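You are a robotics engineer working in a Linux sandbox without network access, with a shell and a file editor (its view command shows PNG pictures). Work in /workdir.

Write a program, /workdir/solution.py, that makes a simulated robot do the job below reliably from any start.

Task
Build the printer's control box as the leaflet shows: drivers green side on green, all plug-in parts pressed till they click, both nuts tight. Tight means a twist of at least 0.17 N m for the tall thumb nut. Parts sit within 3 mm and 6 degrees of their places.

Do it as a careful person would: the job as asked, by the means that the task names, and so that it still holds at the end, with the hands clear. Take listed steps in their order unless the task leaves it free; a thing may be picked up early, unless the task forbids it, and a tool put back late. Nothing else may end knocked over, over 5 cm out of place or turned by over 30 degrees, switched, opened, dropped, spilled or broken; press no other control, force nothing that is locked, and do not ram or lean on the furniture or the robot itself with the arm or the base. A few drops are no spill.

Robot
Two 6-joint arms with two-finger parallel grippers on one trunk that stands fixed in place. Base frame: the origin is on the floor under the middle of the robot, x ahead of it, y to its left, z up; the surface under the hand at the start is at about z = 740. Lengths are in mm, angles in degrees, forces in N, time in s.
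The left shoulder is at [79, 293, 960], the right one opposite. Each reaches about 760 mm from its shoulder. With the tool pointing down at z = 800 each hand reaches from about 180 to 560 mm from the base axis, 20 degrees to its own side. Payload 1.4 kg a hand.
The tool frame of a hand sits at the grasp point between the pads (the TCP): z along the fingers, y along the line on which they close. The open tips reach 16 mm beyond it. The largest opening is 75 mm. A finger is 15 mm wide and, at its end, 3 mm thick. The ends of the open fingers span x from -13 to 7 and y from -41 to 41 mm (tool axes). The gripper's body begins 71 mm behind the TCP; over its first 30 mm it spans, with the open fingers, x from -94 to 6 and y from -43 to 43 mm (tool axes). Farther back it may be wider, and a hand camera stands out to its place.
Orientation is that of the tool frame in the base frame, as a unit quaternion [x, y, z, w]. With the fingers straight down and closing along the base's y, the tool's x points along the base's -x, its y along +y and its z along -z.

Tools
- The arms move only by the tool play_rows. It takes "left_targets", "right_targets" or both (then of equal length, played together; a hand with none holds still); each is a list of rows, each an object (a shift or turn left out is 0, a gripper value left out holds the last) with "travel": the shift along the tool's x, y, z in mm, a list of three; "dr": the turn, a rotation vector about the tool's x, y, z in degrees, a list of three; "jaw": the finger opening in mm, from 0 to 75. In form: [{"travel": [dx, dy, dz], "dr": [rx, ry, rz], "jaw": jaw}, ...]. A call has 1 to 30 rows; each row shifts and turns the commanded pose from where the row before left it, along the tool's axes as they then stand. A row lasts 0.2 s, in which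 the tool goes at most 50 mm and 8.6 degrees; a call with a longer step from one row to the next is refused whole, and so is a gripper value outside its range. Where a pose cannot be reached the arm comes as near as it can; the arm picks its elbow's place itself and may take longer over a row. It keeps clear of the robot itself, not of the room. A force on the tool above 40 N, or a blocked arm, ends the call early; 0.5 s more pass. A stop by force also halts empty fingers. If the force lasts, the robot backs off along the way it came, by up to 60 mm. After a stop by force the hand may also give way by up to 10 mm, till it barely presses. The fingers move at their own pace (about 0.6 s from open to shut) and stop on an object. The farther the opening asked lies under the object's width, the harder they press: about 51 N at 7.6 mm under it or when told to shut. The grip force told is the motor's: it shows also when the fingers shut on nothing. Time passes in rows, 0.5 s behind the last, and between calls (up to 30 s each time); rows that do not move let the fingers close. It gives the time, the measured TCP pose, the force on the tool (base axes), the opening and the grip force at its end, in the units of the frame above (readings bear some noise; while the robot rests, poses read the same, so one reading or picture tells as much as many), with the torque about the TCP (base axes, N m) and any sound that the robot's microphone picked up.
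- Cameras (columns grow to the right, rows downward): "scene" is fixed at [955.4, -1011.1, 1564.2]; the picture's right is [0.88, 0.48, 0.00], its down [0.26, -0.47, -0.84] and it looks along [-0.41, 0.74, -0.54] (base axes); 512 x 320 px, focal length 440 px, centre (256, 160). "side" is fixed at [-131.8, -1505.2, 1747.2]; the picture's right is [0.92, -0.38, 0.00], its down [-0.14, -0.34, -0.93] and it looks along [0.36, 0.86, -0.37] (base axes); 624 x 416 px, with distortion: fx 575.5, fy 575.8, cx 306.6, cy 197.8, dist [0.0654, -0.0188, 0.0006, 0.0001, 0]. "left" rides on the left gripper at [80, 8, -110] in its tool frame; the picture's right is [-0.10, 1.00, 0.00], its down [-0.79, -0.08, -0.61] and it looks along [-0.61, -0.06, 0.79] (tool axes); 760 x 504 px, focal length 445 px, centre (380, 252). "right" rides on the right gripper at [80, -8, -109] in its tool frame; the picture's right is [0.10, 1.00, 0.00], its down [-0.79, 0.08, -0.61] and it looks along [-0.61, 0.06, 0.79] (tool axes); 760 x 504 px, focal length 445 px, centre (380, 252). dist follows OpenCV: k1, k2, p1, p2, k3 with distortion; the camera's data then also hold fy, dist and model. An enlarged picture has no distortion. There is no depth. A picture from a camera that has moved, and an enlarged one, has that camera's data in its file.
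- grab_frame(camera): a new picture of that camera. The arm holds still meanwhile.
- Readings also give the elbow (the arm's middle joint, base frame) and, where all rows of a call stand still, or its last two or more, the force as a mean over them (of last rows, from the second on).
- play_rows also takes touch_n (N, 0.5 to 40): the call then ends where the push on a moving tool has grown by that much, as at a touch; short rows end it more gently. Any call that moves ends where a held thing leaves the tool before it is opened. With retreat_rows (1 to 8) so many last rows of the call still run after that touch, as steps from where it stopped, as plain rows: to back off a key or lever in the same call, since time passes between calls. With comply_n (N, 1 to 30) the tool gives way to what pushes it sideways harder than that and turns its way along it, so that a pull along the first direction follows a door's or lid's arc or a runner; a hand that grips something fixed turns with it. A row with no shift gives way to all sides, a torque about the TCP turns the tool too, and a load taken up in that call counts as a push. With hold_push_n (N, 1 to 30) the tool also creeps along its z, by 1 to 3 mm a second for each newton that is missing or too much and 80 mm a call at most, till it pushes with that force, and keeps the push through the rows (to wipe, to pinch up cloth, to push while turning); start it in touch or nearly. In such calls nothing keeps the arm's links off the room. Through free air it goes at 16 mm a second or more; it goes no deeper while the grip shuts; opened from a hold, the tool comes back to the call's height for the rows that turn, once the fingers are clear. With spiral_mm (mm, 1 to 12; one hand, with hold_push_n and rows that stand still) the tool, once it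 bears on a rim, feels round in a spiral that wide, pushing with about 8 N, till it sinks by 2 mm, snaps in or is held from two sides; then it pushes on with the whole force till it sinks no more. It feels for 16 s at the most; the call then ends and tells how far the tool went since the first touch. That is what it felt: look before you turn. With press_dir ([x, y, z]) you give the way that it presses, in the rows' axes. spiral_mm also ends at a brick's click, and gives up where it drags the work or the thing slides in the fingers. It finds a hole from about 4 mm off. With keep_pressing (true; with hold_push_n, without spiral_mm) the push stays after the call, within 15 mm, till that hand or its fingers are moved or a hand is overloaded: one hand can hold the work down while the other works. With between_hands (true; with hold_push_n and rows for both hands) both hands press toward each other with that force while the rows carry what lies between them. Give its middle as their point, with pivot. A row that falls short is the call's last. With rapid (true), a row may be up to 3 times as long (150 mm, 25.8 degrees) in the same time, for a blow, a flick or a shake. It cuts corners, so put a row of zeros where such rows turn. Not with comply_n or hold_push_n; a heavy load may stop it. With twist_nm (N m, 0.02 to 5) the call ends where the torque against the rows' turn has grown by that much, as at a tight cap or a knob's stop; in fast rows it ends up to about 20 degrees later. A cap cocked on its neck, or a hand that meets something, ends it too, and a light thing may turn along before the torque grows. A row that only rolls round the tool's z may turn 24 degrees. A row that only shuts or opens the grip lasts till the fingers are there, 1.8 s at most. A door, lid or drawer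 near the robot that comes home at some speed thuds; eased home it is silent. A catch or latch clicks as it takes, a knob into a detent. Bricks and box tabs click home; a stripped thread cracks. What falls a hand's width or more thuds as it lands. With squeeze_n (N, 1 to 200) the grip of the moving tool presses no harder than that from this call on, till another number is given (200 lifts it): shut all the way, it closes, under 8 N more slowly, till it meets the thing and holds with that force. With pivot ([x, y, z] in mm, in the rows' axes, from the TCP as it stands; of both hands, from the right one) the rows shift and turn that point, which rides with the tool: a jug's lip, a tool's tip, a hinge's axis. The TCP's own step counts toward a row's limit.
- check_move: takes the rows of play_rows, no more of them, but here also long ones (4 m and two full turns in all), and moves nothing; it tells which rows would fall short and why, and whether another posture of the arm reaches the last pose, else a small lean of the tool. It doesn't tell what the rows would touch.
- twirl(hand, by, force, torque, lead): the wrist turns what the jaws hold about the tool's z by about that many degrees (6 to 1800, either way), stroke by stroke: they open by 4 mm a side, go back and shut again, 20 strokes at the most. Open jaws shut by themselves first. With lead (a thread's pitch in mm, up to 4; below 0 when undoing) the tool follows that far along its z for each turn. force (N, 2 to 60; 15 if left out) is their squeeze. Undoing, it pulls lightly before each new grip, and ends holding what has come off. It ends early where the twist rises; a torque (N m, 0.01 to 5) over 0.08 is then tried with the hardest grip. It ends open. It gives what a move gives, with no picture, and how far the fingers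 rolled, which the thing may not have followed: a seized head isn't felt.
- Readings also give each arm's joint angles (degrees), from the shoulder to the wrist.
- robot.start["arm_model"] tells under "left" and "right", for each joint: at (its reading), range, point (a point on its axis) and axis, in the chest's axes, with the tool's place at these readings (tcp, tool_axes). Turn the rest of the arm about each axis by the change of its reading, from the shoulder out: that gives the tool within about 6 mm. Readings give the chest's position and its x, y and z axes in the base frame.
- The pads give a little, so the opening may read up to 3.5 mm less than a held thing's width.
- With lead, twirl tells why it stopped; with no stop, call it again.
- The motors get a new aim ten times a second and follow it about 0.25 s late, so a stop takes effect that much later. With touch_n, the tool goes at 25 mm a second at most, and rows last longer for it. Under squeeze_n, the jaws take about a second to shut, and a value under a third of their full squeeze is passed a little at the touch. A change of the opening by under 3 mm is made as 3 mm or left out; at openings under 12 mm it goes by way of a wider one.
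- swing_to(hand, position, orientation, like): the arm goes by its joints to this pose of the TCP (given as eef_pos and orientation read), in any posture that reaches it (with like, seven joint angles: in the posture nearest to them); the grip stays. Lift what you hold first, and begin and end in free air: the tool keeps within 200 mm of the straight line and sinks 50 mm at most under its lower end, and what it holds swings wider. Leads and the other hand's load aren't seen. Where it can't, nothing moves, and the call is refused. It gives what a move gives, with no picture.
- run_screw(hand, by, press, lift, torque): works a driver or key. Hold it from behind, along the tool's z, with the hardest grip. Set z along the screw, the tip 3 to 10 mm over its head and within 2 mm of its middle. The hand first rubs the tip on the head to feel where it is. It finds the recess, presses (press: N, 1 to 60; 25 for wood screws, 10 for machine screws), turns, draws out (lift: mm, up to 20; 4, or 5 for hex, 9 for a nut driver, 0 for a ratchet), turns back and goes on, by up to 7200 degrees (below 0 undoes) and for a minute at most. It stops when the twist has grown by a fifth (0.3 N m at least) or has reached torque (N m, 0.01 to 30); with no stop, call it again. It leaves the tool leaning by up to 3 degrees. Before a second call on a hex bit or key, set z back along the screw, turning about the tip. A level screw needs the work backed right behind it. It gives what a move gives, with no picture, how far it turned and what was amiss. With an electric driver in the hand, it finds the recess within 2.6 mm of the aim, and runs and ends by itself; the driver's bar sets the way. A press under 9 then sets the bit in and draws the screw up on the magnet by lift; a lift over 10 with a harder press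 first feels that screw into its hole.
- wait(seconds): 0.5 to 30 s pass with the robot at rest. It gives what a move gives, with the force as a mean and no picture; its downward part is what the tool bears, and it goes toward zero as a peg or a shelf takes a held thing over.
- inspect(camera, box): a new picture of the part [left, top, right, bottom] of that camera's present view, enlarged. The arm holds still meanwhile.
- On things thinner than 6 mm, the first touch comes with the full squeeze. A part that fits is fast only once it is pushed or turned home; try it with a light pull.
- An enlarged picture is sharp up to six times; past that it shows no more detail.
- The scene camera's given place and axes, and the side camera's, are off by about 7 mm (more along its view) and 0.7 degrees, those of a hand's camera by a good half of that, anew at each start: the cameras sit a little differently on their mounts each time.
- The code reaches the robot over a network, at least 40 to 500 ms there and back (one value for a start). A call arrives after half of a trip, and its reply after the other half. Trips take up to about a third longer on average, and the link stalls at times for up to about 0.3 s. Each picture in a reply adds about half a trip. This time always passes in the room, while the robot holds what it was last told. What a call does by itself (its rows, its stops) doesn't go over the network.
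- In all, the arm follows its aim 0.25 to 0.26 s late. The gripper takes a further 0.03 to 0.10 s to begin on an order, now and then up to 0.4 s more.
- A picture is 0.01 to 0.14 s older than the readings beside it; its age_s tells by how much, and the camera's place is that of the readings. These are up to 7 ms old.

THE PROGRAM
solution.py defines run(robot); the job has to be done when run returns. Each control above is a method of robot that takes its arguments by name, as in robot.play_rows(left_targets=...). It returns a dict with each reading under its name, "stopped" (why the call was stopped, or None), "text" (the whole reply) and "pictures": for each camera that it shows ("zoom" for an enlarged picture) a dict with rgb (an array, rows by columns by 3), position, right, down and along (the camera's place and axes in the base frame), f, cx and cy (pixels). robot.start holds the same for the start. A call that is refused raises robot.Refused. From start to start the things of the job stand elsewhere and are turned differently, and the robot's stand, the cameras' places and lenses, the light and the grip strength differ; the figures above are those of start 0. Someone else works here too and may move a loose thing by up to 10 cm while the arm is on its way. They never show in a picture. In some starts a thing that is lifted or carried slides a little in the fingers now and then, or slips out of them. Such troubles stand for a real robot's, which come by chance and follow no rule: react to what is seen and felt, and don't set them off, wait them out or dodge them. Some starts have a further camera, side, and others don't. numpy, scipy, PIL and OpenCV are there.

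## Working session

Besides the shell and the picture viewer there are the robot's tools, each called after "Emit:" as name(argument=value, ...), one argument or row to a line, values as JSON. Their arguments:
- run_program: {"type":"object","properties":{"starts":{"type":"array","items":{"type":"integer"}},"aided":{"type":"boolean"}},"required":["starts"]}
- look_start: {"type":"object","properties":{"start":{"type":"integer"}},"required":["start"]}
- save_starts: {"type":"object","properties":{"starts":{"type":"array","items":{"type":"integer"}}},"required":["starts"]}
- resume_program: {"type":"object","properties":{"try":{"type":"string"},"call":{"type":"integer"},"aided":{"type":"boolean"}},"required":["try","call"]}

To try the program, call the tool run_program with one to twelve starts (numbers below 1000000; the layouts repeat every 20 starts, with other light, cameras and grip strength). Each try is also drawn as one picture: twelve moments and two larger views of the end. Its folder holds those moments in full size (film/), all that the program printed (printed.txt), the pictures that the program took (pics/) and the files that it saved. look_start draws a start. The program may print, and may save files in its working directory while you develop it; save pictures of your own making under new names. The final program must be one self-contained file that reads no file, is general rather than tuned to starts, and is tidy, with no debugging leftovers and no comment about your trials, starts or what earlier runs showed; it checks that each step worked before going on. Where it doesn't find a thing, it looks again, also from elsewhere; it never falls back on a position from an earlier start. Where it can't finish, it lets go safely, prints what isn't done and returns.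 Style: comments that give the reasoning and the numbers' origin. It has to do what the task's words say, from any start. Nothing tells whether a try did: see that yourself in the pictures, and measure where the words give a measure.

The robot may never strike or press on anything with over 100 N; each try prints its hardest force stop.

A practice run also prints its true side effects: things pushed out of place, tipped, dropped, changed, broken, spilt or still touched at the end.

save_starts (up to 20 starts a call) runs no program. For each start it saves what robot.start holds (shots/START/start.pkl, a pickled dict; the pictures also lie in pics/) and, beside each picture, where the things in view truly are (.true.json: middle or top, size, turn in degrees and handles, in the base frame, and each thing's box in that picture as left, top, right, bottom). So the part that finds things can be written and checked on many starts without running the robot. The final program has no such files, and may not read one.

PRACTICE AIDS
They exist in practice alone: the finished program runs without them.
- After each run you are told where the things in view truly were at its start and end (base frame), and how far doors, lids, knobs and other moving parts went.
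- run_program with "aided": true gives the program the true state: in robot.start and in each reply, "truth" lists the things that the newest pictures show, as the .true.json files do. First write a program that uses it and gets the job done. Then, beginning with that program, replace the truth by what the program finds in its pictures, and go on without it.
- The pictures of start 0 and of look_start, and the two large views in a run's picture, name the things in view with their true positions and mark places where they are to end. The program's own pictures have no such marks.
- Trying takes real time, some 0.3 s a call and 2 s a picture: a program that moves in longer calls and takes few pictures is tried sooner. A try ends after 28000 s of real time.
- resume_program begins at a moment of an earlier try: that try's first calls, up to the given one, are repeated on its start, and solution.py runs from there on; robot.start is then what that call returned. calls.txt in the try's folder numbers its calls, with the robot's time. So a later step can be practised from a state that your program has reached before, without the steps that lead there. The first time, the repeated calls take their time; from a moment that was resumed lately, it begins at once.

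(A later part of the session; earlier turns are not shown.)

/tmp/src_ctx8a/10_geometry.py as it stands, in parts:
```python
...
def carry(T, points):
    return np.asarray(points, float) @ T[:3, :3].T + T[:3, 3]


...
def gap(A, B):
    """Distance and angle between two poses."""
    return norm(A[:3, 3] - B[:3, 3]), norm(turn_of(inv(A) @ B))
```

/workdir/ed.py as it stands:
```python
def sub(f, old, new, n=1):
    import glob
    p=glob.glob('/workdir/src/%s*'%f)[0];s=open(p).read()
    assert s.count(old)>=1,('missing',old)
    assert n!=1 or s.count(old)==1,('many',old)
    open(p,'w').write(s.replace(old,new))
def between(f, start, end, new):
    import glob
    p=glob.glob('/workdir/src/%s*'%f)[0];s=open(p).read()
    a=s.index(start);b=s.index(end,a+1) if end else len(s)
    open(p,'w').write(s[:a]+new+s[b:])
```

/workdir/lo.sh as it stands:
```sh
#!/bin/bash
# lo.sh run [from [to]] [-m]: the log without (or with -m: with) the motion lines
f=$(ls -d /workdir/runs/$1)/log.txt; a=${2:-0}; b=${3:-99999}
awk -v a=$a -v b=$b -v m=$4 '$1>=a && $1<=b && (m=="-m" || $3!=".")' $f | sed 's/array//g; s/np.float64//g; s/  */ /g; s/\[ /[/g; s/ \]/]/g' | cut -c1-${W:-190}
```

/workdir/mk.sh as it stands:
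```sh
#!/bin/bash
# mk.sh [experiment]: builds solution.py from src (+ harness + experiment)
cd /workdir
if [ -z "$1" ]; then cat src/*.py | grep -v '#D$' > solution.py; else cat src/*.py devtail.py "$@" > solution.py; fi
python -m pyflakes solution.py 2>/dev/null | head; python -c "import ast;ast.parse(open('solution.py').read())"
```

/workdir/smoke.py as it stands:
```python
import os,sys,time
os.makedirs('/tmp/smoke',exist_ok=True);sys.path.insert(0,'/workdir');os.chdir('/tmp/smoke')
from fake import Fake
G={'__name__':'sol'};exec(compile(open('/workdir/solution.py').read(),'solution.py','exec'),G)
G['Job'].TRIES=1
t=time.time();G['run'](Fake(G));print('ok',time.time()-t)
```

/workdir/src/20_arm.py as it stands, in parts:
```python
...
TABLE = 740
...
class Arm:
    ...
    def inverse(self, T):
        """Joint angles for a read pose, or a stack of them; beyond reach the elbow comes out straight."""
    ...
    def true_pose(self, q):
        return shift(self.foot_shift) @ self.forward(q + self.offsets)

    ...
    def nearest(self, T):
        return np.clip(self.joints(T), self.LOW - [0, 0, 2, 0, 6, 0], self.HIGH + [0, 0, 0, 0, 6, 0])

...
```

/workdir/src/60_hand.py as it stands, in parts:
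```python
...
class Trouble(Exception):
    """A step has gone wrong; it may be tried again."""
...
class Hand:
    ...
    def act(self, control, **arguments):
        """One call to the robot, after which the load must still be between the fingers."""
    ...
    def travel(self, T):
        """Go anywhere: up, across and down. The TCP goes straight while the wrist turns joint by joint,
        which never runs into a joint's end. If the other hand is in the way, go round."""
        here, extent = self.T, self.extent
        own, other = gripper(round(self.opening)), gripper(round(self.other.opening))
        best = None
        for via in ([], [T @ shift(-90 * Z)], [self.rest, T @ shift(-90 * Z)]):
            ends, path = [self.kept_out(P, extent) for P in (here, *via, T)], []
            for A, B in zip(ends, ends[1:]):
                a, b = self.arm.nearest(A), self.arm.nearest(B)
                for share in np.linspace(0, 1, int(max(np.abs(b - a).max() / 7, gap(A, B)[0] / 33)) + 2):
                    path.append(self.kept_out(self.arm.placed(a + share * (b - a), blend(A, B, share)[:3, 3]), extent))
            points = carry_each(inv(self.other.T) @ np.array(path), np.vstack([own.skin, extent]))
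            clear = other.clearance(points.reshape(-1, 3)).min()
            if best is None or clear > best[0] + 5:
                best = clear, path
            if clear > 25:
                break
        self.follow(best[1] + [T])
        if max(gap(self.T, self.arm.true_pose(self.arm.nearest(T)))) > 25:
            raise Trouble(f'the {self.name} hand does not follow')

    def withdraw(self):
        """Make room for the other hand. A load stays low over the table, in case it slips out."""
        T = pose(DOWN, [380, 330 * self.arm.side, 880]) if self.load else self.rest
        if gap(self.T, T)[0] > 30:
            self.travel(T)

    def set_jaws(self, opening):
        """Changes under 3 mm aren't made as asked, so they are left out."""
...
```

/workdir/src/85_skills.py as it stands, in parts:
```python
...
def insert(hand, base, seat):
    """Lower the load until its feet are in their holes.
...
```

```bash
cd /workdir && python - <<'E'
from ed import *
sub('60', """        if max(gap(self.T, self.arm.true_pose(self.arm.nearest(T)))) > 25:
            raise Trouble(f'the {self.name} hand does not follow')
""", """        if max(gap(self.T, self.arm.true_pose(self.arm.nearest(T)))) > 25:
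            self.untangle()
            raise Trouble(f'the {self.name} hand does not follow')

    def untangle(self):
        \"\"\"Rows can't lead the arm out of a wrong posture. A swing by the joints can, but may sink by 50 mm.\"\"\"
        if carry(self.T, self.extent)[:, 2].min() > TABLE + 80:
            self.act('swing_to', hand=self.name, position=self.rest[:3, 3].tolist(), orientation=[0, 1, 0, 0],
                     like=np.insert(self.arm.inverse(self.rest), 2, 0).tolist())
""")
E
./mk.sh ex/j1.py; export OMP_NUM_THREADS=1; python smoke.py; cat /tmp/stg.txt
```

```text
SKIP 0 Trouble('gave up after 1 tries')
cut
troubles 1 real 6 cpu 7
ok 6.24251651763916
0 from [564.  50.] -90 w0 57 -> left [420.  50.] -90 move 4 work 7 [('2.3', 'l', 0, 140, 27), ('2.3', 'r', 0, 140, 27)] 11s
1 from [529.  96.] 83 w0 52 -> left [390.  96.] 68 move 3 work 9 [('2.3', 'r', 0, 140, 27), ('2.4', 'l', 0, 140, 27)] 9s
2 from [455. 154.] -168 w0 30 -> left [390. 154.] 102 move 7 work 9 [('3.9', 'r', 11, 100, 27), ('2.4', 'l', 0, 140, 27)] 7s
3 from [504.  43.] -177 w0 61 -> left [390.  43.] -132 move 4 work 5 [('2.4', 'l', 0, 140, 27), ('2.7', 'r', 0, 140, 27)] 9s
4 from [596. 153.] 88 w0 177 -> left [390. 153.] -107 move 9 work 24 [('2.2', 'l', 0, 140, 27), ('3.3', 'r', 11, 140, 27)] 7s
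5 from [575. 150.] -162 w0 207 -> right [390. 150.] -87 move 8 work 23 [('2.2', 'l', 0, 140, 27), ('3.3', 'r', 11, 140, 27)] 7s
6 from [484.  97.] -6 w0 29 -> left [390.  97.] 69 move 5 work 6 [('2.4', 'r', 0, 140, 27), ('2.4', 'l', 0, 140, 27)] 9s
7 from [445.  52.] -139 w0 44 -> left [390.  52.] -124 move 3 work 5 [('2.4', 'l', 0, 140, 27), ('2.3', 'r', 0, 140, 27)] 9s
8 from [462. 162.] 36 w0 131 -> left [390. 162.] -84 move 6 work 13 [('2.4', 'l', 0, 140, 27), ('3.7', 'r', 11, 100, 27)] 7s
9 from [514.  50.] -90 w0 134 -> left [390.  50.] -120 move 4 work 7 [('2.3', 'l', 0, 140, 27), ('2.5', 'r', 0, 140, 27)] 9s
10 from [614. 100.] -90 w0 78 -> left [390. 100.] 30 move 11 work 13 [('2.3', 'r', 0, 140, 27), ('2.7', 'l', 0, 140, 27)] 8s
11 from [434.  38.] 4 w0 24 -> left [390.  38.] 49 move 4 work 5 [('2.6', 'r', 0, 140, 27), ('2.4', 'l', 0, 140, 27)] 8s
12 from [367.  41.] 140 w0 9 -> None [367.  41.] 140 move 0 work 9 [('3.3', 'r', 11, 140, 27), ('2.8', 'l', 0, 140, 27)] 3s
13 from [389. 105.] 33 w0 11 -> None [389. 105.] 33 move 0 work 11 [('2.2', 'r', 0, 140, 27), ('3.5', 'l', 11, 140, 27)] 3s
14 from [467.  40.] -26 w0 37 -> left [390.  40.] 49 move 5 work 5 [('2.6', 'r', 0, 140, 27), ('2.4', 'l', 0, 140, 27)] 7s
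15 from [355. 101.] -27 w0 14 -> right [355. 101.] -117 move 5 work 5 [('2.5', 'l', 0, 140, 27), ('2.5', 'r', 0, 140, 27)] 3s
16 from [489.  -1.] -76 w0 27 -> left [390.  -1.] -121 move 4 work 8 [('2.3', 'l', 0, 140, 27), ('2.4', 'r', 0, 140, 27)] 9s
17 from [466. 107.] -36 w0 55 -> left [390. 107.] -96 move 4 work 8 [('2.3', 'l', 0, 140, 27), ('2.5', 'r', 0, 140, 27)] 8s
18 from [564. 200.] -90 w0 72 -> left [390. 200.] 60 move 8 work 20 [('5.1', 'r', 11, 60, 27), ('2.3', 'l', 0, 140, 27)] 7s
```

Emit:
run_program(
  starts=[0,1,2,4,7,9,10,11,12,13,14,15],
  aided=true,
)

```text
start 0: the program ran to its end; ended at 2476 s after 1614 calls; force stops 1, the hardest at 50 N; side effects: none; picture: runs/024_start0/film.png
truly, at the start (base frame, mm): controller case middle [560.0, 50.0, 754.0], turned -90.0 degrees; controller card middle [543.0, -188.0, 760.0], turned -13.0 degrees; fan hood middle [494.0, 377.0, 768.0], turned -105.0 degrees; motor driver middle [449.0, -290.0, 757.0], turned -75.0 degrees; motor driver middle [406.0, -347.0, 757.0], turned -7.0 degrees; motor driver middle [450.0, -318.0, 757.0], turned 61.0 degrees; motor driver middle [572.0, -282.0, 748.0], turned -150.0 degrees; flat fuse middle [362.0, -220.0, 749.0], turned -52.0 degrees; terminal block middle [401.0, -269.0, 757.0], turned -86.0 degrees; tall thumb nut middle [506.0, 180.0, 754.0], turned -73.0 degrees; tall thumb nut middle [353.0, 366.0, 756.0], turned 106.0 degrees; fan hood board middle [439.0, 330.0, 743.0], turned -90.0 degrees; circuit parts board middle [459.0, -235.0, 747.0], turned -86.0 degrees
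truly, at the end (base frame, mm): controller case middle [387.0, 54.0, 754.0], turned 46.0 degrees; controller card middle [385.0, 57.0, 761.0], turned 46.0 degrees; fan hood middle [399.0, -325.0, 768.0], turned -90.0 degrees; motor driver middle [359.0, 62.0, 768.0], turned 46.0 degrees; motor driver middle [340.0, 42.0, 768.0], turned 46.0 degrees; motor driver middle [379.0, 82.0, 768.0], turned 46.0 degrees; motor driver middle [398.0, 102.0, 768.0], turned 46.0 degrees; flat fuse middle [425.0, 70.0, 765.0], turned -134.0 degrees; terminal block middle [374.0, 14.0, 765.0], turned 46.0 degrees; tall thumb nut middle [506.0, 180.0, 754.0], turned -71.0 degrees; tall thumb nut middle [356.0, 367.0, 756.0], turned 48.0 degrees; fan hood board middle [439.0, 330.0, 743.0], turned -90.0 degrees; circuit parts board middle [461.0, -235.0, 747.0], turned -86.0 degrees
SKIP 7 Late()
cut
troubles 14 real 7650 cpu 855

start 1: the program ran to its end; ended at 439 s after 153 calls; force stops 13, the hardest at 62 N; side effects: none; picture: runs/024_start1/film.png
truly, at the start (base frame, mm): controller case middle [533.0, 95.0, 754.0], turned 83.0 degrees; controller card middle [558.0, -97.0, 759.0], turned -170.0 degrees; fan hood middle [476.0, 491.0, 768.0], turned 131.0 degrees; motor driver middle [416.0, -279.0, 754.0], turned -150.0 degrees; motor driver middle [432.0, -310.0, 754.0], turned 79.0 degrees; motor driver middle [500.0, -238.0, 758.0], turned -147.0 degrees; motor driver middle [416.0, -222.0, 754.0], turned -168.0 degrees; flat fuse middle [509.0, -336.0, 745.0], turned 12.0 degrees; terminal block middle [570.0, -310.0, 745.0], turned -15.0 degrees; tall thumb nut middle [469.0, 335.0, 756.0], turned -82.0 degrees; tall thumb nut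 middle [435.0, 254.0, 756.0], turned 26.0 degrees; fan hood board middle [438.0, 378.0, 743.0], turned -92.0 degrees; circuit parts board middle [460.0, -180.0, 747.0], turned -90.0 degrees; orange t-shirt middle [661.0, -472.0, 776.0], its own corners (two of the hem, then the upper outer ends) [[665.0, -551.0, 745.0], [657.0, -479.0, 745.0], [759.0, -423.0, 745.0], [584.0, -527.0, 745.0]], the middle of its top edge [683.0, -388.0, 749.0], 21% lying open; laundry bin middle [670.0, -475.0, 782.0], turned 0.0 degrees
truly, at the end (base frame, mm): controller case middle [390.0, 95.0, 754.0], turned 67.0 degrees; controller card middle [558.0, -97.0, 759.0], turned -170.0 degrees; fan hood middle [476.0, 491.0, 768.0], turned 131.0 degrees; motor driver middle [416.0, -279.0, 754.0], turned -150.0 degrees; motor driver middle [432.0, -310.0, 754.0], turned 79.0 degrees; motor driver middle [500.0, -238.0, 758.0], turned -147.0 degrees; motor driver middle [416.0, -222.0, 754.0], turned -168.0 degrees; flat fuse middle [509.0, -336.0, 745.0], turned 12.0 degrees; terminal block middle [570.0, -310.0, 745.0], turned -15.0 degrees; tall thumb nut middle [469.0, 335.0, 756.0], turned -82.0 degrees; tall thumb nut middle [435.0, 254.0, 756.0], turned 26.0 degrees; fan hood board middle [438.0, 378.0, 743.0], turned -92.0 degrees; circuit parts board middle [460.0, -180.0, 747.0], turned -90.0 degrees
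SKIP 0 Trouble('gave up after 14 tries')
cut
troubles 14 real 1244 cpu 199

start 2: the program ran to its end; ended at 2622 s after 1263 calls; force stops 0; side effects: none; picture: runs/024_start2/film.png
truly, at the start (base frame, mm): controller case middle [454.0, 158.0, 754.0], turned -168.0 degrees; controller card middle [464.0, -9.0, 762.0], turned 37.0 degrees; fan hood middle [429.0, 502.0, 768.0], turned 84.0 degrees; motor driver middle [475.0, -168.0, 758.0], turned 50.0 degrees; motor driver middle [396.0, -258.0, 755.0], turned 159.0 degrees; motor driver middle [385.0, -230.0, 757.0], turned -13.0 degrees; motor driver middle [408.0, -214.0, 756.0], turned -179.0 degrees; flat fuse middle [347.0, -121.0, 749.0], turned -12.0 degrees; terminal block middle [350.0, -163.0, 757.0], turned -87.0 degrees; tall thumb nut middle [271.0, 316.0, 753.0], turned -165.0 degrees; tall thumb nut middle [370.0, 321.0, 756.0], turned -39.0 degrees; fan hood board middle [362.0, 412.0, 743.0], turned -87.0 degrees; orange t-shirt middle [611.0, -422.0, 776.0], its own corners (two of the hem, then the upper outer ends) [[616.0, -501.0, 745.0], [607.0, -429.0, 745.0], [709.0, -372.0, 745.0], [534.0, -477.0, 745.0]], the middle of its top edge [634.0, -338.0, 749.0], 21% lying open; circuit parts board middle [408.0, -130.0, 747.0], turned -87.0 degrees; laundry bin middle [620.0, -425.0, 782.0], turned 0.0 degrees
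truly, at the end (base frame, mm): controller case middle [347.0, 167.0, 754.0], turned 63.0 degrees; controller card middle [344.0, 169.0, 761.0], turned 63.0 degrees; fan hood middle [343.0, 169.0, 776.0], turned 63.0 degrees; motor driver middle [480.0, -166.0, 758.0], turned 49.0 degrees; motor driver middle [305.0, 142.0, 768.0], turned 63.0 degrees; motor driver middle [330.0, 192.0, 768.0], turned 63.0 degrees; tall thumb nut middle [304.0, 92.0, 781.0], turned 87.0 degrees; tall thumb nut middle [382.0, 246.0, 781.0], turned 18.0 degrees; fan hood board middle [363.0, 413.0, 743.0], turned -86.0 degrees; circuit parts board middle [412.0, -131.0, 747.0], turned -87.0 degrees; orange t-shirt middle [611.0, -422.0, 776.0], its own corners (two of the hem, then the upper outer ends) [[616.0, -501.0, 745.0], [607.0, -429.0, 745.0], [709.0, -372.0, 745.0], [534.0, -477.0, 745.0]], the middle of its top edge [634.0, -338.0, 749.0], 21% lying open; laundry bin middle [620.0, -425.0, 782.0], turned 0.0 degrees
SKIP 4 Trouble('gave up after 14 tries')
The control box is built.
troubles 16 real 9098 cpu 671

start 4: the program ran to its end; ended at 2471 s after 1427 calls; force stops 3, the hardest at 54 N; side effects: none; picture: runs/024_start4/film.png
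truly, at the start (base frame, mm): controller case middle [600.0, 153.0, 754.0], turned 88.0 degrees; controller card middle [549.0, -67.0, 759.0], turned -84.0 degrees; fan hood middle [529.0, 503.0, 768.0], turned -101.0 degrees; motor driver middle [448.0, -149.0, 755.0], turned 164.0 degrees; motor driver middle [389.0, -218.0, 757.0], turned -1.0 degrees; motor driver middle [448.0, -229.0, 757.0], turned 6.0 degrees; motor driver middle [343.0, -194.0, 748.0], turned -108.0 degrees; flat fuse middle [380.0, -32.0, 749.0], turned 109.0 degrees; terminal block middle [570.0, -180.0, 745.0], turned 177.0 degrees; tall thumb nut middle [469.0, 311.0, 756.0], turned 70.0 degrees; tall thumb nut middle [422.0, 546.0, 756.0], turned -146.0 degrees; fan hood board middle [485.0, 447.0, 743.0], turned -101.0 degrees; circuit parts board middle [460.0, -130.0, 747.0], turned -90.0 degrees; orange t-shirt middle [661.0, -422.0, 776.0], its own corners (two of the hem, then the upper outer ends) [[666.0, -501.0, 745.0], [657.0, -429.0, 745.0], [759.0, -372.0, 745.0], [584.0, -477.0, 745.0]], the middle of its top edge [684.0, -338.0, 749.0], 21% lying open; laundry bin middle [670.0, -425.0, 782.0], turned 0.0 degrees
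truly, at the end (base frame, mm): controller case middle [396.0, 115.0, 754.0], turned -128.0 degrees; controller card middle [400.0, 112.0, 761.0], turned -128.0 degrees; fan hood middle [400.0, 113.0, 776.0], turned -129.0 degrees; motor driver middle [443.0, 131.0, 768.0], turned -128.0 degrees; motor driver middle [391.0, 65.0, 768.0], turned -128.0 degrees; motor driver middle [426.0, 109.0, 768.0], turned -128.0 degrees; tall thumb nut middle [453.0, 180.0, 781.0], turned -86.0 degrees; tall thumb nut middle [346.0, 45.0, 781.0], turned -71.0 degrees; fan hood board middle [483.0, 449.0, 743.0], turned -101.0 degrees; circuit parts board middle [390.0, -129.0, 747.0], turned -97.0 degrees
SKIP 9 Trouble('gave up after 14 tries')
The control box is built.
troubles 26 real 8520 cpu 639

start 7: the program ran to its end; ended at 2489 s after 1632 calls; force stops 0; side effects: none; picture: runs/024_start7/film.png
truly, at the start (base frame, mm): controller case middle [442.0, 55.0, 754.0], turned -139.0 degrees; controller card middle [454.0, -135.0, 763.0], turned -15.0 degrees; fan hood middle [430.0, 415.0, 768.0], turned 4.0 degrees; motor driver middle [436.0, -312.0, 757.0], turned -33.0 degrees; motor driver middle [488.0, -270.0, 758.0], turned -87.0 degrees; motor driver middle [450.0, -248.0, 757.0], turned 24.0 degrees; motor driver middle [401.0, -359.0, 757.0], turned -114.0 degrees; flat fuse middle [348.0, -93.0, 743.0], turned 69.0 degrees; terminal block middle [341.0, -357.0, 748.0], turned -140.0 degrees; tall thumb nut middle [316.0, 211.0, 756.0], turned 15.0 degrees; tall thumb nut middle [365.0, 275.0, 756.0], turned 110.0 degrees; circuit parts board middle [453.0, -235.0, 747.0], turned -92.0 degrees; fan hood board middle [408.0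, 337.0, 743.0], turned -91.0 degrees
truly, at the end (base frame, mm): controller case middle [401.0, -133.0, 754.0], turned -157.0 degrees; controller card middle [403.0, -138.0, 761.0], turned -157.0 degrees; fan hood middle [401.0, -184.0, 776.0], turned -64.0 degrees; motor driver middle [450.0, -142.0, 768.0], turned -157.0 degrees; motor driver middle [399.0, -163.0, 768.0], turned -158.0 degrees; motor driver middle [425.0, -153.0, 768.0], turned -158.0 degrees; motor driver middle [373.0, -174.0, 768.0], turned -157.0 degrees; flat fuse middle [360.0, -134.0, 765.0], turned -157.0 degrees; terminal block middle [430.0, -103.0, 765.0], turned -158.0 degrees; tall thumb nut middle [316.0, 211.0, 756.0], turned 15.0 degrees; tall thumb nut middle [365.0, 275.0, 756.0], turned 110.0 degrees; fan hood board middle [408.0, 337.0, 743.0], turned -91.0 degrees; circuit parts board middle [512.0, -311.0, 747.0], turned -70.0 degrees; orange t-shirt middle [626.0, -567.0, 776.0], its own corners (two of the hem, then the upper outer ends) [[647.0, -643.0, 745.0], [624.0, -574.0, 745.0], [712.0, -498.0, 745.0], [562.0, -636.0, 745.0]], the middle of its top edge [631.0, -480.0, 749.0], 21% lying open
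SKIP 7 Late()
cut
troubles 14 real 7437 cpu 873

start 9: the program ran to its end; ended at 2088 s after 1049 calls; force stops 0; side effects: none; picture: runs/024_start9/film.png
truly, at the start (base frame, mm): controller case middle [510.0, 50.0, 754.0], turned -90.0 degrees; controller card middle [507.0, -164.0, 758.0], turned 70.0 degrees; fan hood middle [356.0, 392.0, 768.0], turned 25.0 degrees; motor driver middle [385.0, -301.0, 757.0], turned 100.0 degrees; motor driver middle [424.0, -315.0, 758.0], turned -91.0 degrees; motor driver middle [485.0, -344.0, 758.0], turned 102.0 degrees; motor driver middle [341.0, -362.0, 757.0], turned -53.0 degrees; flat fuse middle [324.0, -72.0, 746.0], turned -130.0 degrees; terminal block middle [338.0, -292.0, 751.0], turned -105.0 degrees; tall thumb nut middle [320.0, 235.0, 754.0], turned -162.0 degrees; tall thumb nut middle [471.0, 260.0, 756.0], turned 81.0 degrees; fan hood board middle [418.0, 350.0, 743.0], turned -86.0 degrees; circuit parts board middle [410.0, -230.0, 747.0], turned -90.0 degrees; control box leaflet middle [733.0, 155.0, 873.0], turned -86.0 degrees; orange t-shirt middle [611.0, -522.0, 776.0], its own corners (two of the hem, then the upper outer ends) [[615.0, -601.0, 745.0], [607.0, -529.0, 745.0], [709.0, -473.0, 745.0], [534.0, -577.0, 745.0]], the middle of its top edge [633.0, -438.0, 749.0], 21% lying open
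truly, at the end (base frame, mm): controller case middle [387.0, 55.0, 754.0], turned -118.0 degrees; controller card middle [391.0, 53.0, 761.0], turned -118.0 degrees; fan hood middle [390.0, 52.0, 776.0], turned -118.0 degrees; motor driver middle [417.0, 55.0, 768.0], turned -118.0 degrees; motor driver middle [430.0, 80.0, 768.0], turned -117.0 degrees; motor driver middle [391.0, 5.0, 768.0], turned -118.0 degrees; motor driver middle [404.0, 30.0, 768.0], turned -118.0 degrees; terminal block middle [389.0, 97.0, 765.0], turned 62.0 degrees; tall thumb nut middle [430.0, 129.0, 781.0], turned 94.0 degrees; tall thumb nut middle [350.0, -23.0, 781.0], turned -176.0 degrees; fan hood board middle [414.0, 350.0, 743.0], turned -87.0 degrees; circuit parts board middle [414.0, -233.0, 747.0], turned -91.0 degrees; orange t-shirt middle [611.0, -522.0, 776.0], its own corners (two of the hem, then the upper outer ends) [[615.0, -601.0, 745.0], [607.0, -529.0, 745.0], [709.0, -473.0, 745.0], [534.0, -577.0, 745.0]], the middle of its top edge [633.0, -438.0, 749.0], 21% lying open; laundry bin middle [620.0, -525.0, 782.0], turned 0.0 degrees
The control box is built.
troubles 2 real 7841 cpu 505

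start 10: the program ran to its end; ended at 316 s after 131 calls; force stops 0; side effects: none; picture: runs/024_start10/film.png
truly, at the start (base frame, mm): controller case middle [610.0, 100.0, 754.0], turned -90.0 degrees; controller card middle [551.0, -80.0, 764.0], turned -95.0 degrees; fan hood middle [573.0, 449.0, 768.0], turned 61.0 degrees; motor driver middle [464.0, -226.0, 757.0], turned -160.0 degrees; motor driver middle [591.0, -317.0, 758.0], turned 137.0 degrees; motor driver middle [400.0, -195.0, 751.0], turned -180.0 degrees; motor driver middle [541.0, -268.0, 758.0], turned 163.0 degrees; flat fuse middle [476.0, -34.0, 749.0], turned -114.0 degrees; terminal block middle [457.0, -307.0, 751.0], turned 94.0 degrees; tall thumb nut middle [453.0, 342.0, 756.0], turned 69.0 degrees; tall thumb nut middle [556.0, 250.0, 756.0], turned -158.0 degrees; fan hood board middle [512.0, 378.0, 743.0], turned -82.0 degrees
truly, at the end (base frame, mm): controller case middle [390.0, 98.0, 754.0], turned 36.0 degrees; controller card middle [551.0, -80.0, 764.0], turned -95.0 degrees; fan hood middle [573.0, 449.0, 768.0], turned 61.0 degrees; motor driver middle [464.0, -226.0, 757.0], turned -160.0 degrees; motor driver middle [591.0, -317.0, 758.0], turned 137.0 degrees; motor driver middle [400.0, -195.0, 751.0], turned -180.0 degrees; motor driver middle [541.0, -268.0, 758.0], turned 163.0 degrees; flat fuse middle [476.0, -34.0, 749.0], turned -114.0 degrees; terminal block middle [457.0, -307.0, 751.0], turned 94.0 degrees; tall thumb nut middle [453.0, 342.0, 756.0], turned 69.0 degrees; tall thumb nut middle [556.0, 250.0, 756.0], turned -158.0 degrees; circuit parts board middle [514.0, -181.0, 747.0], turned -89.0 degrees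; fan hood board middle [512.0, 378.0, 743.0], turned -82.0 degrees
SKIP 0 Trouble('gave up after 14 tries')
cut
troubles 14 real 976 cpu 156

start 11: the program ran to its end; ended at 3049 s after 1375 calls; force stops 0; side effects: control nut1 is still touched; control nut0 does not stay where it was left; picture: runs/024_start11/film.png
truly, at the start (base frame, mm): controller case middle [434.0, 34.0, 754.0], turned 4.0 degrees; controller card middle [470.0, -180.0, 757.0], turned 12.0 degrees; fan hood middle [376.0, 378.0, 768.0], turned -23.0 degrees; motor driver middle [292.0, -353.0, 757.0], turned 174.0 degrees; motor driver middle [386.0, -263.0, 758.0], turned 36.0 degrees; motor driver middle [420.0, -317.0, 758.0], turned -131.0 degrees; motor driver middle [284.0, -376.0, 757.0], turned -79.0 degrees; flat fuse middle [304.0, -198.0, 749.0], turned 171.0 degrees; terminal block middle [282.0, -236.0, 751.0], turned -15.0 degrees; tall thumb nut middle [336.0, 213.0, 756.0], turned -90.0 degrees; tall thumb nut middle [378.0, 192.0, 752.0], turned 180.0 degrees; circuit parts board middle [360.0, -230.0, 747.0], turned -90.0 degrees; fan hood board middle [328.0, 339.0, 743.0], turned -95.0 degrees
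truly, at the end (base frame, mm): controller case middle [256.0, 436.0, 861.0], turned 175.0 degrees; controller card middle [262.0, 432.0, 864.0], turned 175.0 degrees; fan hood middle [275.0, 431.0, 872.0], turned -5.0 degrees; motor driver middle [288.0, 408.0, 832.0], turned 174.0 degrees; motor driver middle [245.0, 412.0, 904.0], turned 175.0 degrees; motor driver middle [260.0, 411.0, 880.0], turned 174.0 degrees; motor driver middle [274.0, 409.0, 856.0], turned 174.0 degrees; flat fuse middle [401.0, -315.0, 759.0], turned 0.0 degrees; terminal block middle [286.0, 452.0, 833.0], turned 175.0 degrees; tall thumb nut middle [323.0, 427.0, 801.0], turned -37.0 degrees; tall thumb nut middle [236.0, 435.0, 949.0], turned 27.0 degrees; fan hood board middle [331.0, 338.0, 743.0], turned -94.0 degrees; circuit parts board middle [362.0, -232.0, 747.0], turned -90.0 degrees; orange t-shirt middle [561.0, -522.0, 776.0], its own corners (two of the hem, then the upper outer ends) [[565.0, -601.0, 745.0], [557.0, -529.0, 745.0], [659.0, -473.0, 745.0], [484.0, -577.0, 745.0]], the middle of its top edge [583.0, -438.0, 749.0], 21% lying open; laundry bin middle [570.0, -525.0, 782.0], turned 0.0 degrees
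SKIP 6 Trouble('gave up after 14 tries')
cut
troubles 17 real 9620 cpu 689

start 12: the program ran to its end; ended at 1973 s after 1058 calls; force stops 0; side effects: none; picture: runs/024_start12/film.png
truly, at the start (base frame, mm): controller case middle [370.0, 44.0, 754.0], turned 140.0 degrees; controller card middle [399.0, -205.0, 759.0], turned 71.0 degrees; fan hood middle [240.0, 397.0, 768.0], turned 54.0 degrees; motor driver middle [259.0, -317.0, 754.0], turned -139.0 degrees; motor driver middle [205.0, -243.0, 750.0], turned -179.0 degrees; motor driver middle [348.0, -340.0, 758.0], turned 90.0 degrees; motor driver middle [293.0, -308.0, 755.0], turned -170.0 degrees; flat fuse middle [268.0, -372.0, 749.0], turned -128.0 degrees; terminal block middle [283.0, -260.0, 751.0], turned 130.0 degrees; tall thumb nut middle [363.0, 177.0, 754.0], turned -108.0 degrees; tall thumb nut middle [374.0, 273.0, 756.0], turned -167.0 degrees; circuit parts board middle [310.0, -230.0, 747.0], turned -90.0 degrees; fan hood board middle [314.0, 334.0, 743.0], turned -93.0 degrees; control box leaflet middle [651.0, 83.0, 873.0], turned -83.0 degrees
truly, at the end (base frame, mm): controller case middle [374.0, 41.0, 754.0], turned 129.0 degrees; controller card middle [370.0, 39.0, 761.0], turned 130.0 degrees; fan hood middle [370.0, 39.0, 776.0], turned -51.0 degrees; motor driver middle [362.0, 14.0, 768.0], turned 130.0 degrees; motor driver middle [344.0, 36.0, 768.0], turned 129.0 degrees; motor driver middle [326.0, 57.0, 768.0], turned 129.0 degrees; motor driver middle [380.0, -8.0, 768.0], turned 130.0 degrees; flat fuse middle [361.0, 81.0, 765.0], turned 130.0 degrees; terminal block middle [411.0, 23.0, 765.0], turned -51.0 degrees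; tall thumb nut middle [316.0, 105.0, 781.0], turned 91.0 degrees; tall thumb nut middle [425.0, -28.0, 781.0], turned 173.0 degrees; fan hood board middle [317.0, 330.0, 743.0], turned -93.0 degrees; circuit parts board middle [310.0, -230.0, 747.0], turned -90.0 degrees; orange t-shirt middle [511.0, -522.0, 776.0], its own corners (two of the hem, then the upper outer ends) [[516.0, -601.0, 745.0], [507.0, -529.0, 745.0], [609.0, -472.0, 745.0], [434.0, -577.0, 745.0]], the middle of its top edge [534.0, -438.0, 749.0], 21% lying open; laundry bin middle [520.0, -525.0, 782.0], turned 0.0 degrees
The control box is built.
troubles 4 real 7407 cpu 562

start 13: the program ran to its end; ended at 2393 s after 1281 calls; force stops 0; side effects: none; picture: runs/024_start13/film.png
truly, at the start (base frame, mm): controller case middle [391.0, 101.0, 754.0], turned 33.0 degrees; controller card middle [419.0, -131.0, 757.0], turned -46.0 degrees; fan hood middle [371.0, 417.0, 768.0], turned -138.0 degrees; motor driver middle [235.0, -318.0, 757.0], turned -139.0 degrees; motor driver middle [278.0, -297.0, 757.0], turned 117.0 degrees; motor driver middle [174.0, -211.0, 748.0], turned 149.0 degrees; motor driver middle [330.0, -292.0, 758.0], turned -91.0 degrees; flat fuse middle [206.0, -121.0, 746.0], turned 1.0 degrees; terminal block middle [234.0, -269.0, 751.0], turned 166.0 degrees; tall thumb nut middle [204.0, 214.0, 750.0], turned 52.0 degrees; tall thumb nut middle [223.0, 396.0, 753.0], turned -109.0 degrees; circuit parts board middle [310.0, -180.0, 747.0], turned -90.0 degrees; fan hood board middle [314.0, 406.0, 743.0], turned -82.0 degrees; control box leaflet middle [643.0, 130.0, 873.0], turned -92.0 degrees
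truly, at the end (base frame, mm): controller case middle [394.0, 111.0, 754.0], turned 26.0 degrees; controller card middle [392.0, 115.0, 761.0], turned 26.0 degrees; fan hood middle [391.0, 115.0, 776.0], turned -153.0 degrees; motor driver middle [395.0, 141.0, 768.0], turned 26.0 degrees; motor driver middle [370.0, 128.0, 768.0], turned 26.0 degrees; motor driver middle [174.0, -211.0, 748.0], turned 149.0 degrees; motor driver middle [345.0, 116.0, 768.0], turned 26.0 degrees; flat fuse middle [204.0, -120.0, 746.0], turned 0.0 degrees; terminal block middle [368.0, 78.0, 765.0], turned 26.0 degrees; tall thumb nut middle [469.0, 153.0, 781.0], turned 11.0 degrees; tall thumb nut middle [315.0, 77.0, 781.0], turned 8.0 degrees; fan hood board middle [313.0, 410.0, 743.0], turned -82.0 degrees; orange t-shirt middle [511.0, -472.0, 776.0], its own corners (two of the hem, then the upper outer ends) [[516.0, -551.0, 745.0], [507.0, -479.0, 745.0], [609.0, -422.0, 745.0], [434.0, -527.0, 745.0]], the middle of its top edge [534.0, -388.0, 749.0], 21% lying open; circuit parts board middle [308.0, -179.0, 747.0], turned -90.0 degrees; laundry bin middle [520.0, -475.0, 782.0], turned 0.0 degrees
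SKIP 4 Trouble('gave up after 14 tries')
SKIP 6 Trouble('gave up after 14 tries')
The control box is built.
troubles 29 real 8242 cpu 644

start 14: the program ran to its end; ended at 2988 s after 1411 calls; force stops 3, the hardest at 51 N; side effects: none; picture: runs/024_start14/film.png
truly, at the start (base frame, mm): controller case middle [465.0, 36.0, 754.0], turned -26.0 degrees; controller card middle [460.0, -157.0, 758.0], turned 158.0 degrees; fan hood middle [301.0, 407.0, 768.0], turned 62.0 degrees; motor driver middle [242.0, -284.0, 750.0], turned -167.0 degrees; motor driver middle [268.0, -344.0, 757.0], turned -147.0 degrees; motor driver middle [332.0, -327.0, 757.0], turned 104.0 degrees; motor driver middle [422.0, -244.0, 756.0], turned 101.0 degrees; flat fuse middle [299.0, -96.0, 749.0], turned 114.0 degrees; terminal block middle [316.0, -293.0, 751.0], turned 114.0 degrees; tall thumb nut middle [424.0, 274.0, 756.0], turned -133.0 degrees; tall thumb nut middle [320.0, 231.0, 756.0], turned -143.0 degrees; circuit parts board middle [360.0, -230.0, 747.0], turned -90.0 degrees; fan hood board middle [392.0, 321.0, 743.0], turned -82.0 degrees; control box leaflet middle [701.0, 133.0, 873.0], turned -92.0 degrees; orange t-shirt middle [561.0, -522.0, 776.0], its own corners (two of the hem, then the upper outer ends) [[565.0, -601.0, 745.0], [557.0, -529.0, 745.0], [659.0, -473.0, 745.0], [484.0, -577.0, 745.0]], the middle of its top edge [583.0, -438.0, 749.0], 21% lying open
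truly, at the end (base frame, mm): controller case middle [436.0, 43.0, 754.0], turned 8.0 degrees; controller card middle [436.0, 46.0, 761.0], turned 8.0 degrees; fan hood middle [400.0, -210.0, 775.0], turned 109.0 degrees; motor driver middle [446.0, 70.0, 768.0], turned 9.0 degrees; motor driver middle [419.0, 66.0, 768.0], turned 8.0 degrees; motor driver middle [474.0, 74.0, 768.0], turned 8.0 degrees; motor driver middle [391.0, 62.0, 768.0], turned 8.0 degrees; terminal block middle [483.0, 217.0, 757.0], turned -180.0 degrees; tall thumb nut middle [425.0, 272.0, 756.0], turned -75.0 degrees; tall thumb nut middle [322.0, 229.0, 755.0], turned -93.0 degrees; fan hood board middle [392.0, 321.0, 743.0], turned -82.0 degrees; circuit parts board middle [359.0, -233.0, 747.0], turned -90.0 degrees; orange t-shirt middle [561.0, -522.0, 776.0], its own corners (two of the hem, then the upper outer ends) [[565.0, -601.0, 745.0], [557.0, -529.0, 745.0], [659.0, -473.0, 745.0], [484.0, -577.0, 745.0]], the middle of its top edge [583.0, -438.0, 749.0], 21% lying open; laundry bin middle [570.0, -525.0, 782.0], turned 0.0 degrees
SKIP 5 Trouble('gave up after 14 tries')
SKIP 7 Late()
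cut
troubles 24 real 7612 cpu 795

start 15: the program ran to its end; ended at 393 s after 147 calls; force stops 13, the hardest at 58 N; side effects: none; picture: runs/024_start15/film.png
truly, at the start (base frame, mm): controller case middle [353.0, 97.0, 754.0], turned -27.0 degrees; controller card middle [410.0, -91.0, 760.0], turned 50.0 degrees; fan hood middle [301.0, 490.0, 768.0], turned -57.0 degrees; motor driver middle [265.0, -177.0, 757.0], turned 171.0 degrees; motor driver middle [436.0, -218.0, 750.0], turned -29.0 degrees; motor driver middle [350.0, -195.0, 757.0], turned 43.0 degrees; motor driver middle [247.0, -298.0, 757.0], turned -163.0 degrees; flat fuse middle [279.0, -150.0, 749.0], turned -21.0 degrees; terminal block middle [229.0, -277.0, 751.0], turned 21.0 degrees; tall thumb nut middle [353.0, 257.0, 756.0], turned -67.0 degrees; tall thumb nut middle [246.0, 331.0, 754.0], turned 98.0 degrees; circuit parts board middle [315.0, -178.0, 747.0], turned -91.0 degrees; fan hood board middle [337.0, 390.0, 743.0], turned -91.0 degrees; control box leaflet middle [639.0, 169.0, 873.0], turned -100.0 degrees
truly, at the end (base frame, mm): controller case middle [349.0, 105.0, 754.0], turned -116.0 degrees; controller card middle [410.0, -91.0, 760.0], turned 50.0 degrees; fan hood middle [301.0, 490.0, 768.0], turned -57.0 degrees; motor driver middle [265.0, -177.0, 757.0], turned 171.0 degrees; motor driver middle [436.0, -218.0, 750.0], turned -29.0 degrees; motor driver middle [350.0, -195.0, 757.0], turned 43.0 degrees; motor driver middle [247.0, -298.0, 757.0], turned -163.0 degrees; flat fuse middle [279.0, -150.0, 749.0], turned -21.0 degrees; terminal block middle [229.0, -277.0, 751.0], turned 21.0 degrees; tall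 thumb nut middle [353.0, 257.0, 756.0], turned -67.0 degrees; tall thumb nut middle [246.0, 331.0, 754.0], turned 98.0 degrees; fan hood board middle [337.0, 390.0, 743.0], turned -91.0 degrees; orange t-shirt middle [511.0, -472.0, 776.0], its own corners (two of the hem, then the upper outer ends) [[516.0, -551.0, 745.0], [507.0, -479.0, 745.0], [609.0, -422.0, 745.0], [434.0, -527.0, 745.0]], the middle of its top edge [534.0, -388.0, 749.0], 21% lying open; laundry bin middle [520.0, -475.0, 782.0], turned 0.0 degrees; circuit parts board middle [315.0, -178.0, 747.0], turned -91.0 degrees
SKIP 0 Trouble('gave up after 14 tries')
cut
troubles 14 real 1168 cpu 189
```

```bash
cd /workdir; for s in 1 15 10; do echo "=== $s"; n=$(./lo.sh 024_start$s | grep "checkpoint.*staged" | awk '{print $1}'); W=230 ./lo.sh 024_start$s $((n-3)) $((n+9)) -m | head -22; done
```

```text
=== 1
 134 382 . l 24 d [266.9 -38.8 -161.7] at [251. 442.1 971.1] F [0.9 0. 0.7] w 50.4 
 135 388 . r 24 d [-318.3 24.4 41.6] at [387.5 -77. 957.] F [-0.6 0.2 0.1] w 74.9 
 137 388 identify r case OK [437.6 63.2 766.] q0.57 a0.98 n692 low -0 vs truth [5.2 1.7 1.6] yaw 67/67 tilt 0/0
 137 388 stage 19.809993796789016 0 19.809993796789016 None [391.1 98.6 740.1] 66.68923568577489
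 137 388 == checkpoint 137 staged
 137 388 pick card 7.3 right [558.5 -99.1 756.] w20 pad[0. -12. 9.] a+16
 138 403 . r 16 d [-124. -82.6 230.6] at [375. 46.1 765.2] F [-3.1 7.5 37.6] w 74.2 
 138 403 TROUBLE the right hand does not follow
 138 403 pick card 7.3 right [558.5 -99.1 756.] w20 pad[0. -12. 9.] a+16
 139 405 . r 6 d [-8.9 2.4 31.7] at [377.5 49.3 775.1] F [-0.5 2.1 13.5] w 74.9 stopped in row 5 (right hand): the force on the tool passed its limit at 62 N (the readings are from after the stop); the commanded pose is now the me
 139 405 TROUBLE the right hand was stopped: stopped in row 5 (right hand): the force on the tool passed its limit at 62 N (the readings are from after the stop); the commanded pose is now the measured one
 139 405 pick card 7.3 right [558.5 -99.1 756.] w20 pad[0. -12. 9.] a+16
 140 407 . r 6 d [-10.5 2.6 42.3] at [377.8 49.1 775.] F [-0.3 4.6 15.3] w 74.9 stopped in row 6 (right hand): the force on the tool passed its limit at 49 N (the readings are from after the stop); the commanded pose is now the me
 140 407 TROUBLE the right hand was stopped: stopped in row 6 (right hand): the force on the tool passed its limit at 49 N (the readings are from after the stop); the commanded pose is now the measured one
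 140 407 pick card 7.3 right [558.5 -99.1 756.] w20 pad[0. -12. 9.] a+16
 141 409 . r 6 d [-10.9 2.5 42.2] at [377.5 49.1 775.2] F [-2. 1.6 12.7] w 74.9 stopped in row 6 (right hand): the force on the tool passed its limit at 50 N (the readings are from after the stop); the commanded pose is now the me
 141 409 TROUBLE the right hand was stopped: stopped in row 6 (right hand): the force on the tool passed its limit at 50 N (the readings are from after the stop); the commanded pose is now the measured one
 141 409 pick card 7.3 right [558.5 -99.1 756.] w20 pad[0. -12. 9.] a+16
 142 412 . r 6 d [-10.6 2.4 42.2] at [377.8 49. 775.1] F [-1.7 2.7 15.7] w 74.9 stopped in row 6 (right hand): the force on the tool passed its limit at 49 N (the readings are from after the stop); the commanded pose is now the me
 142 412 TROUBLE the right hand was stopped: stopped in row 6 (right hand): the force on the tool passed its limit at 49 N (the readings are from after the stop); the commanded pose is now the measured one
 142 412 pick card 7.3 right [558.5 -99.1 756.] w20 pad[0. -12. 9.] a+16
 143 414 . r 6 d [-10.9 2.4 42.2] at [377.8 49. 775.3] F [-1.3 3.5 15.2] w 74.9 stopped in row 6 (right hand): the force on the tool passed its limit at 47 N (the readings are from after the stop); the commanded pose is now the me
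=== 15
 127 339 . l 8 d [-142.4 51. 21.1] at [330. 123.6 970.4] F [-0.6 0.8 -0.4] w 74.9 
 129 339 identify l case OK [318.9 140.9 766.] q0.62 a0.95 n507 low -1 vs truth [5.7 -0.5 1.9] yaw -116/-116 tilt 1/0
 129 339 stage 12.571344584905315 0 12.571344584905315 None [358.8 101.7 740.4] -115.79376110499943
 129 339 == checkpoint 129 staged
 129 339 pick card 3.8 right [411.5 -91.4 756.3] w20 pad[-0. -12. 9.] a-17
 130 354 . l 24 d [267.8 25.3 -27.8] at [246.5 440.7 965.3] F [-0.9 -0.2 -0.8] w 74.9 
 131 361 . r 30 d [-334.9 -84.1 175.4] at [349.8 70.4 779.5] F [-2.3 -1.4 -0.4] w 74.9 
 132 362 . r 4 d [-2.4 4.3 49.2] at [343.9 68.2 762.7] F [0. -2.8 38.3] w 74.4 
 132 362 TROUBLE the right hand does not follow
 132 362 pick card 3.8 right [411.5 -91.4 756.3] w20 pad[-0. -12. 9.] a-17
 133 364 . r 5 d [-1.3 3.1 29.] at [347.3 71.2 772.8] F [0.9 1.5 15.5] w 74.9 stopped in row 4 (right hand): the force on the tool passed its limit at 58 N (the readings are from after the stop); the commanded pose is now the meas
 133 364 TROUBLE the right hand was stopped: stopped in row 4 (right hand): the force on the tool passed its limit at 58 N (the readings are from after the stop); the commanded pose is now the measured one
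 133 364 pick card 3.8 right [411.5 -91.4 756.3] w20 pad[-0. -12. 9.] a-17
 134 365 . r 5 d [-0.4 4.4 39.9] at [347.6 71.2 772.6] F [-1.9 -0.8 13.4] w 74.9 stopped in row 5 (right hand): the force on the tool passed its limit at 51 N (the readings are from after the stop); the commanded pose is now the m
 134 365 TROUBLE the right hand was stopped: stopped in row 5 (right hand): the force on the tool passed its limit at 51 N (the readings are from after the stop); the commanded pose is now the measured one
 134 365 pick card 3.8 right [411.5 -91.4 756.3] w20 pad[-0. -12. 9.] a-17
 135 367 . r 5 d [-0.6 4.6 40.] at [347.1 71.2 773.2] F [-0.1 0.6 14.1] w 74.9 stopped in row 5 (right hand): the force on the tool passed its limit at 49 N (the readings are from after the stop); the commanded pose is now the mea
 135 367 TROUBLE the right hand was stopped: stopped in row 5 (right hand): the force on the tool passed its limit at 49 N (the readings are from after the stop); the commanded pose is now the measured one
 135 367 pick card 3.8 right [411.5 -91.4 756.3] w20 pad[-0. -12. 9.] a-17
 136 369 . r 5 d [-0.1 4.2 40.3] at [347.2 71.2 773.3] F [-0.6 0.4 14.7] w 74.9 stopped in row 5 (right hand): the force on the tool passed its limit at 52 N (the readings are from after the stop); the commanded pose is now the me
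 136 369 TROUBLE the right hand was stopped: stopped in row 5 (right hand): the force on the tool passed its limit at 52 N (the readings are from after the stop); the commanded pose is now the measured one
 136 369 pick card 3.8 right [411.5 -91.4 756.3] w20 pad[-0. -12. 9.] a-17
=== 10
 1 2 . l 5 d [10.4 -23.2 24.7] at [249. 440.1 971.1] F [0.9 -0.2 0.] w 75.0 
 2 6 . r 16 d [-124.5 364.3 110.4] at [367.1 -75.3 966.2] F [-1.4 -0.5 -0.7] w 75.0 
 4 6 identify r card BAD [552. -45.1 766.] q0.16 a0.61 n773 low -9 vs truth [13.6 31.3 3.8] yaw -175/-95 tilt 23/0
 5 15 . r 19 d [125.9 -3.1 -28.8] at [256. -158.6 968.8] F [1.3 1.3 0.] w 75.0 
 7 15 identify r card OK [545.4 -78.9 766.] q0.63 a0.95 n640 low 18 vs truth [2.3 13.2 5.4] yaw -95/-95 tilt 2/0
 8 22 . r 17 d [186.3 -175.1 23.] at [252.4 -441.2 973.6] F [-0.6 1.3 -0.7] w 75.0 
 9 28 . l 29 d [-373.8 144.4 -40.9] at [426.1 -71.3 995.7] F [-0.8 2.4 -0.6] w 75.0 
```

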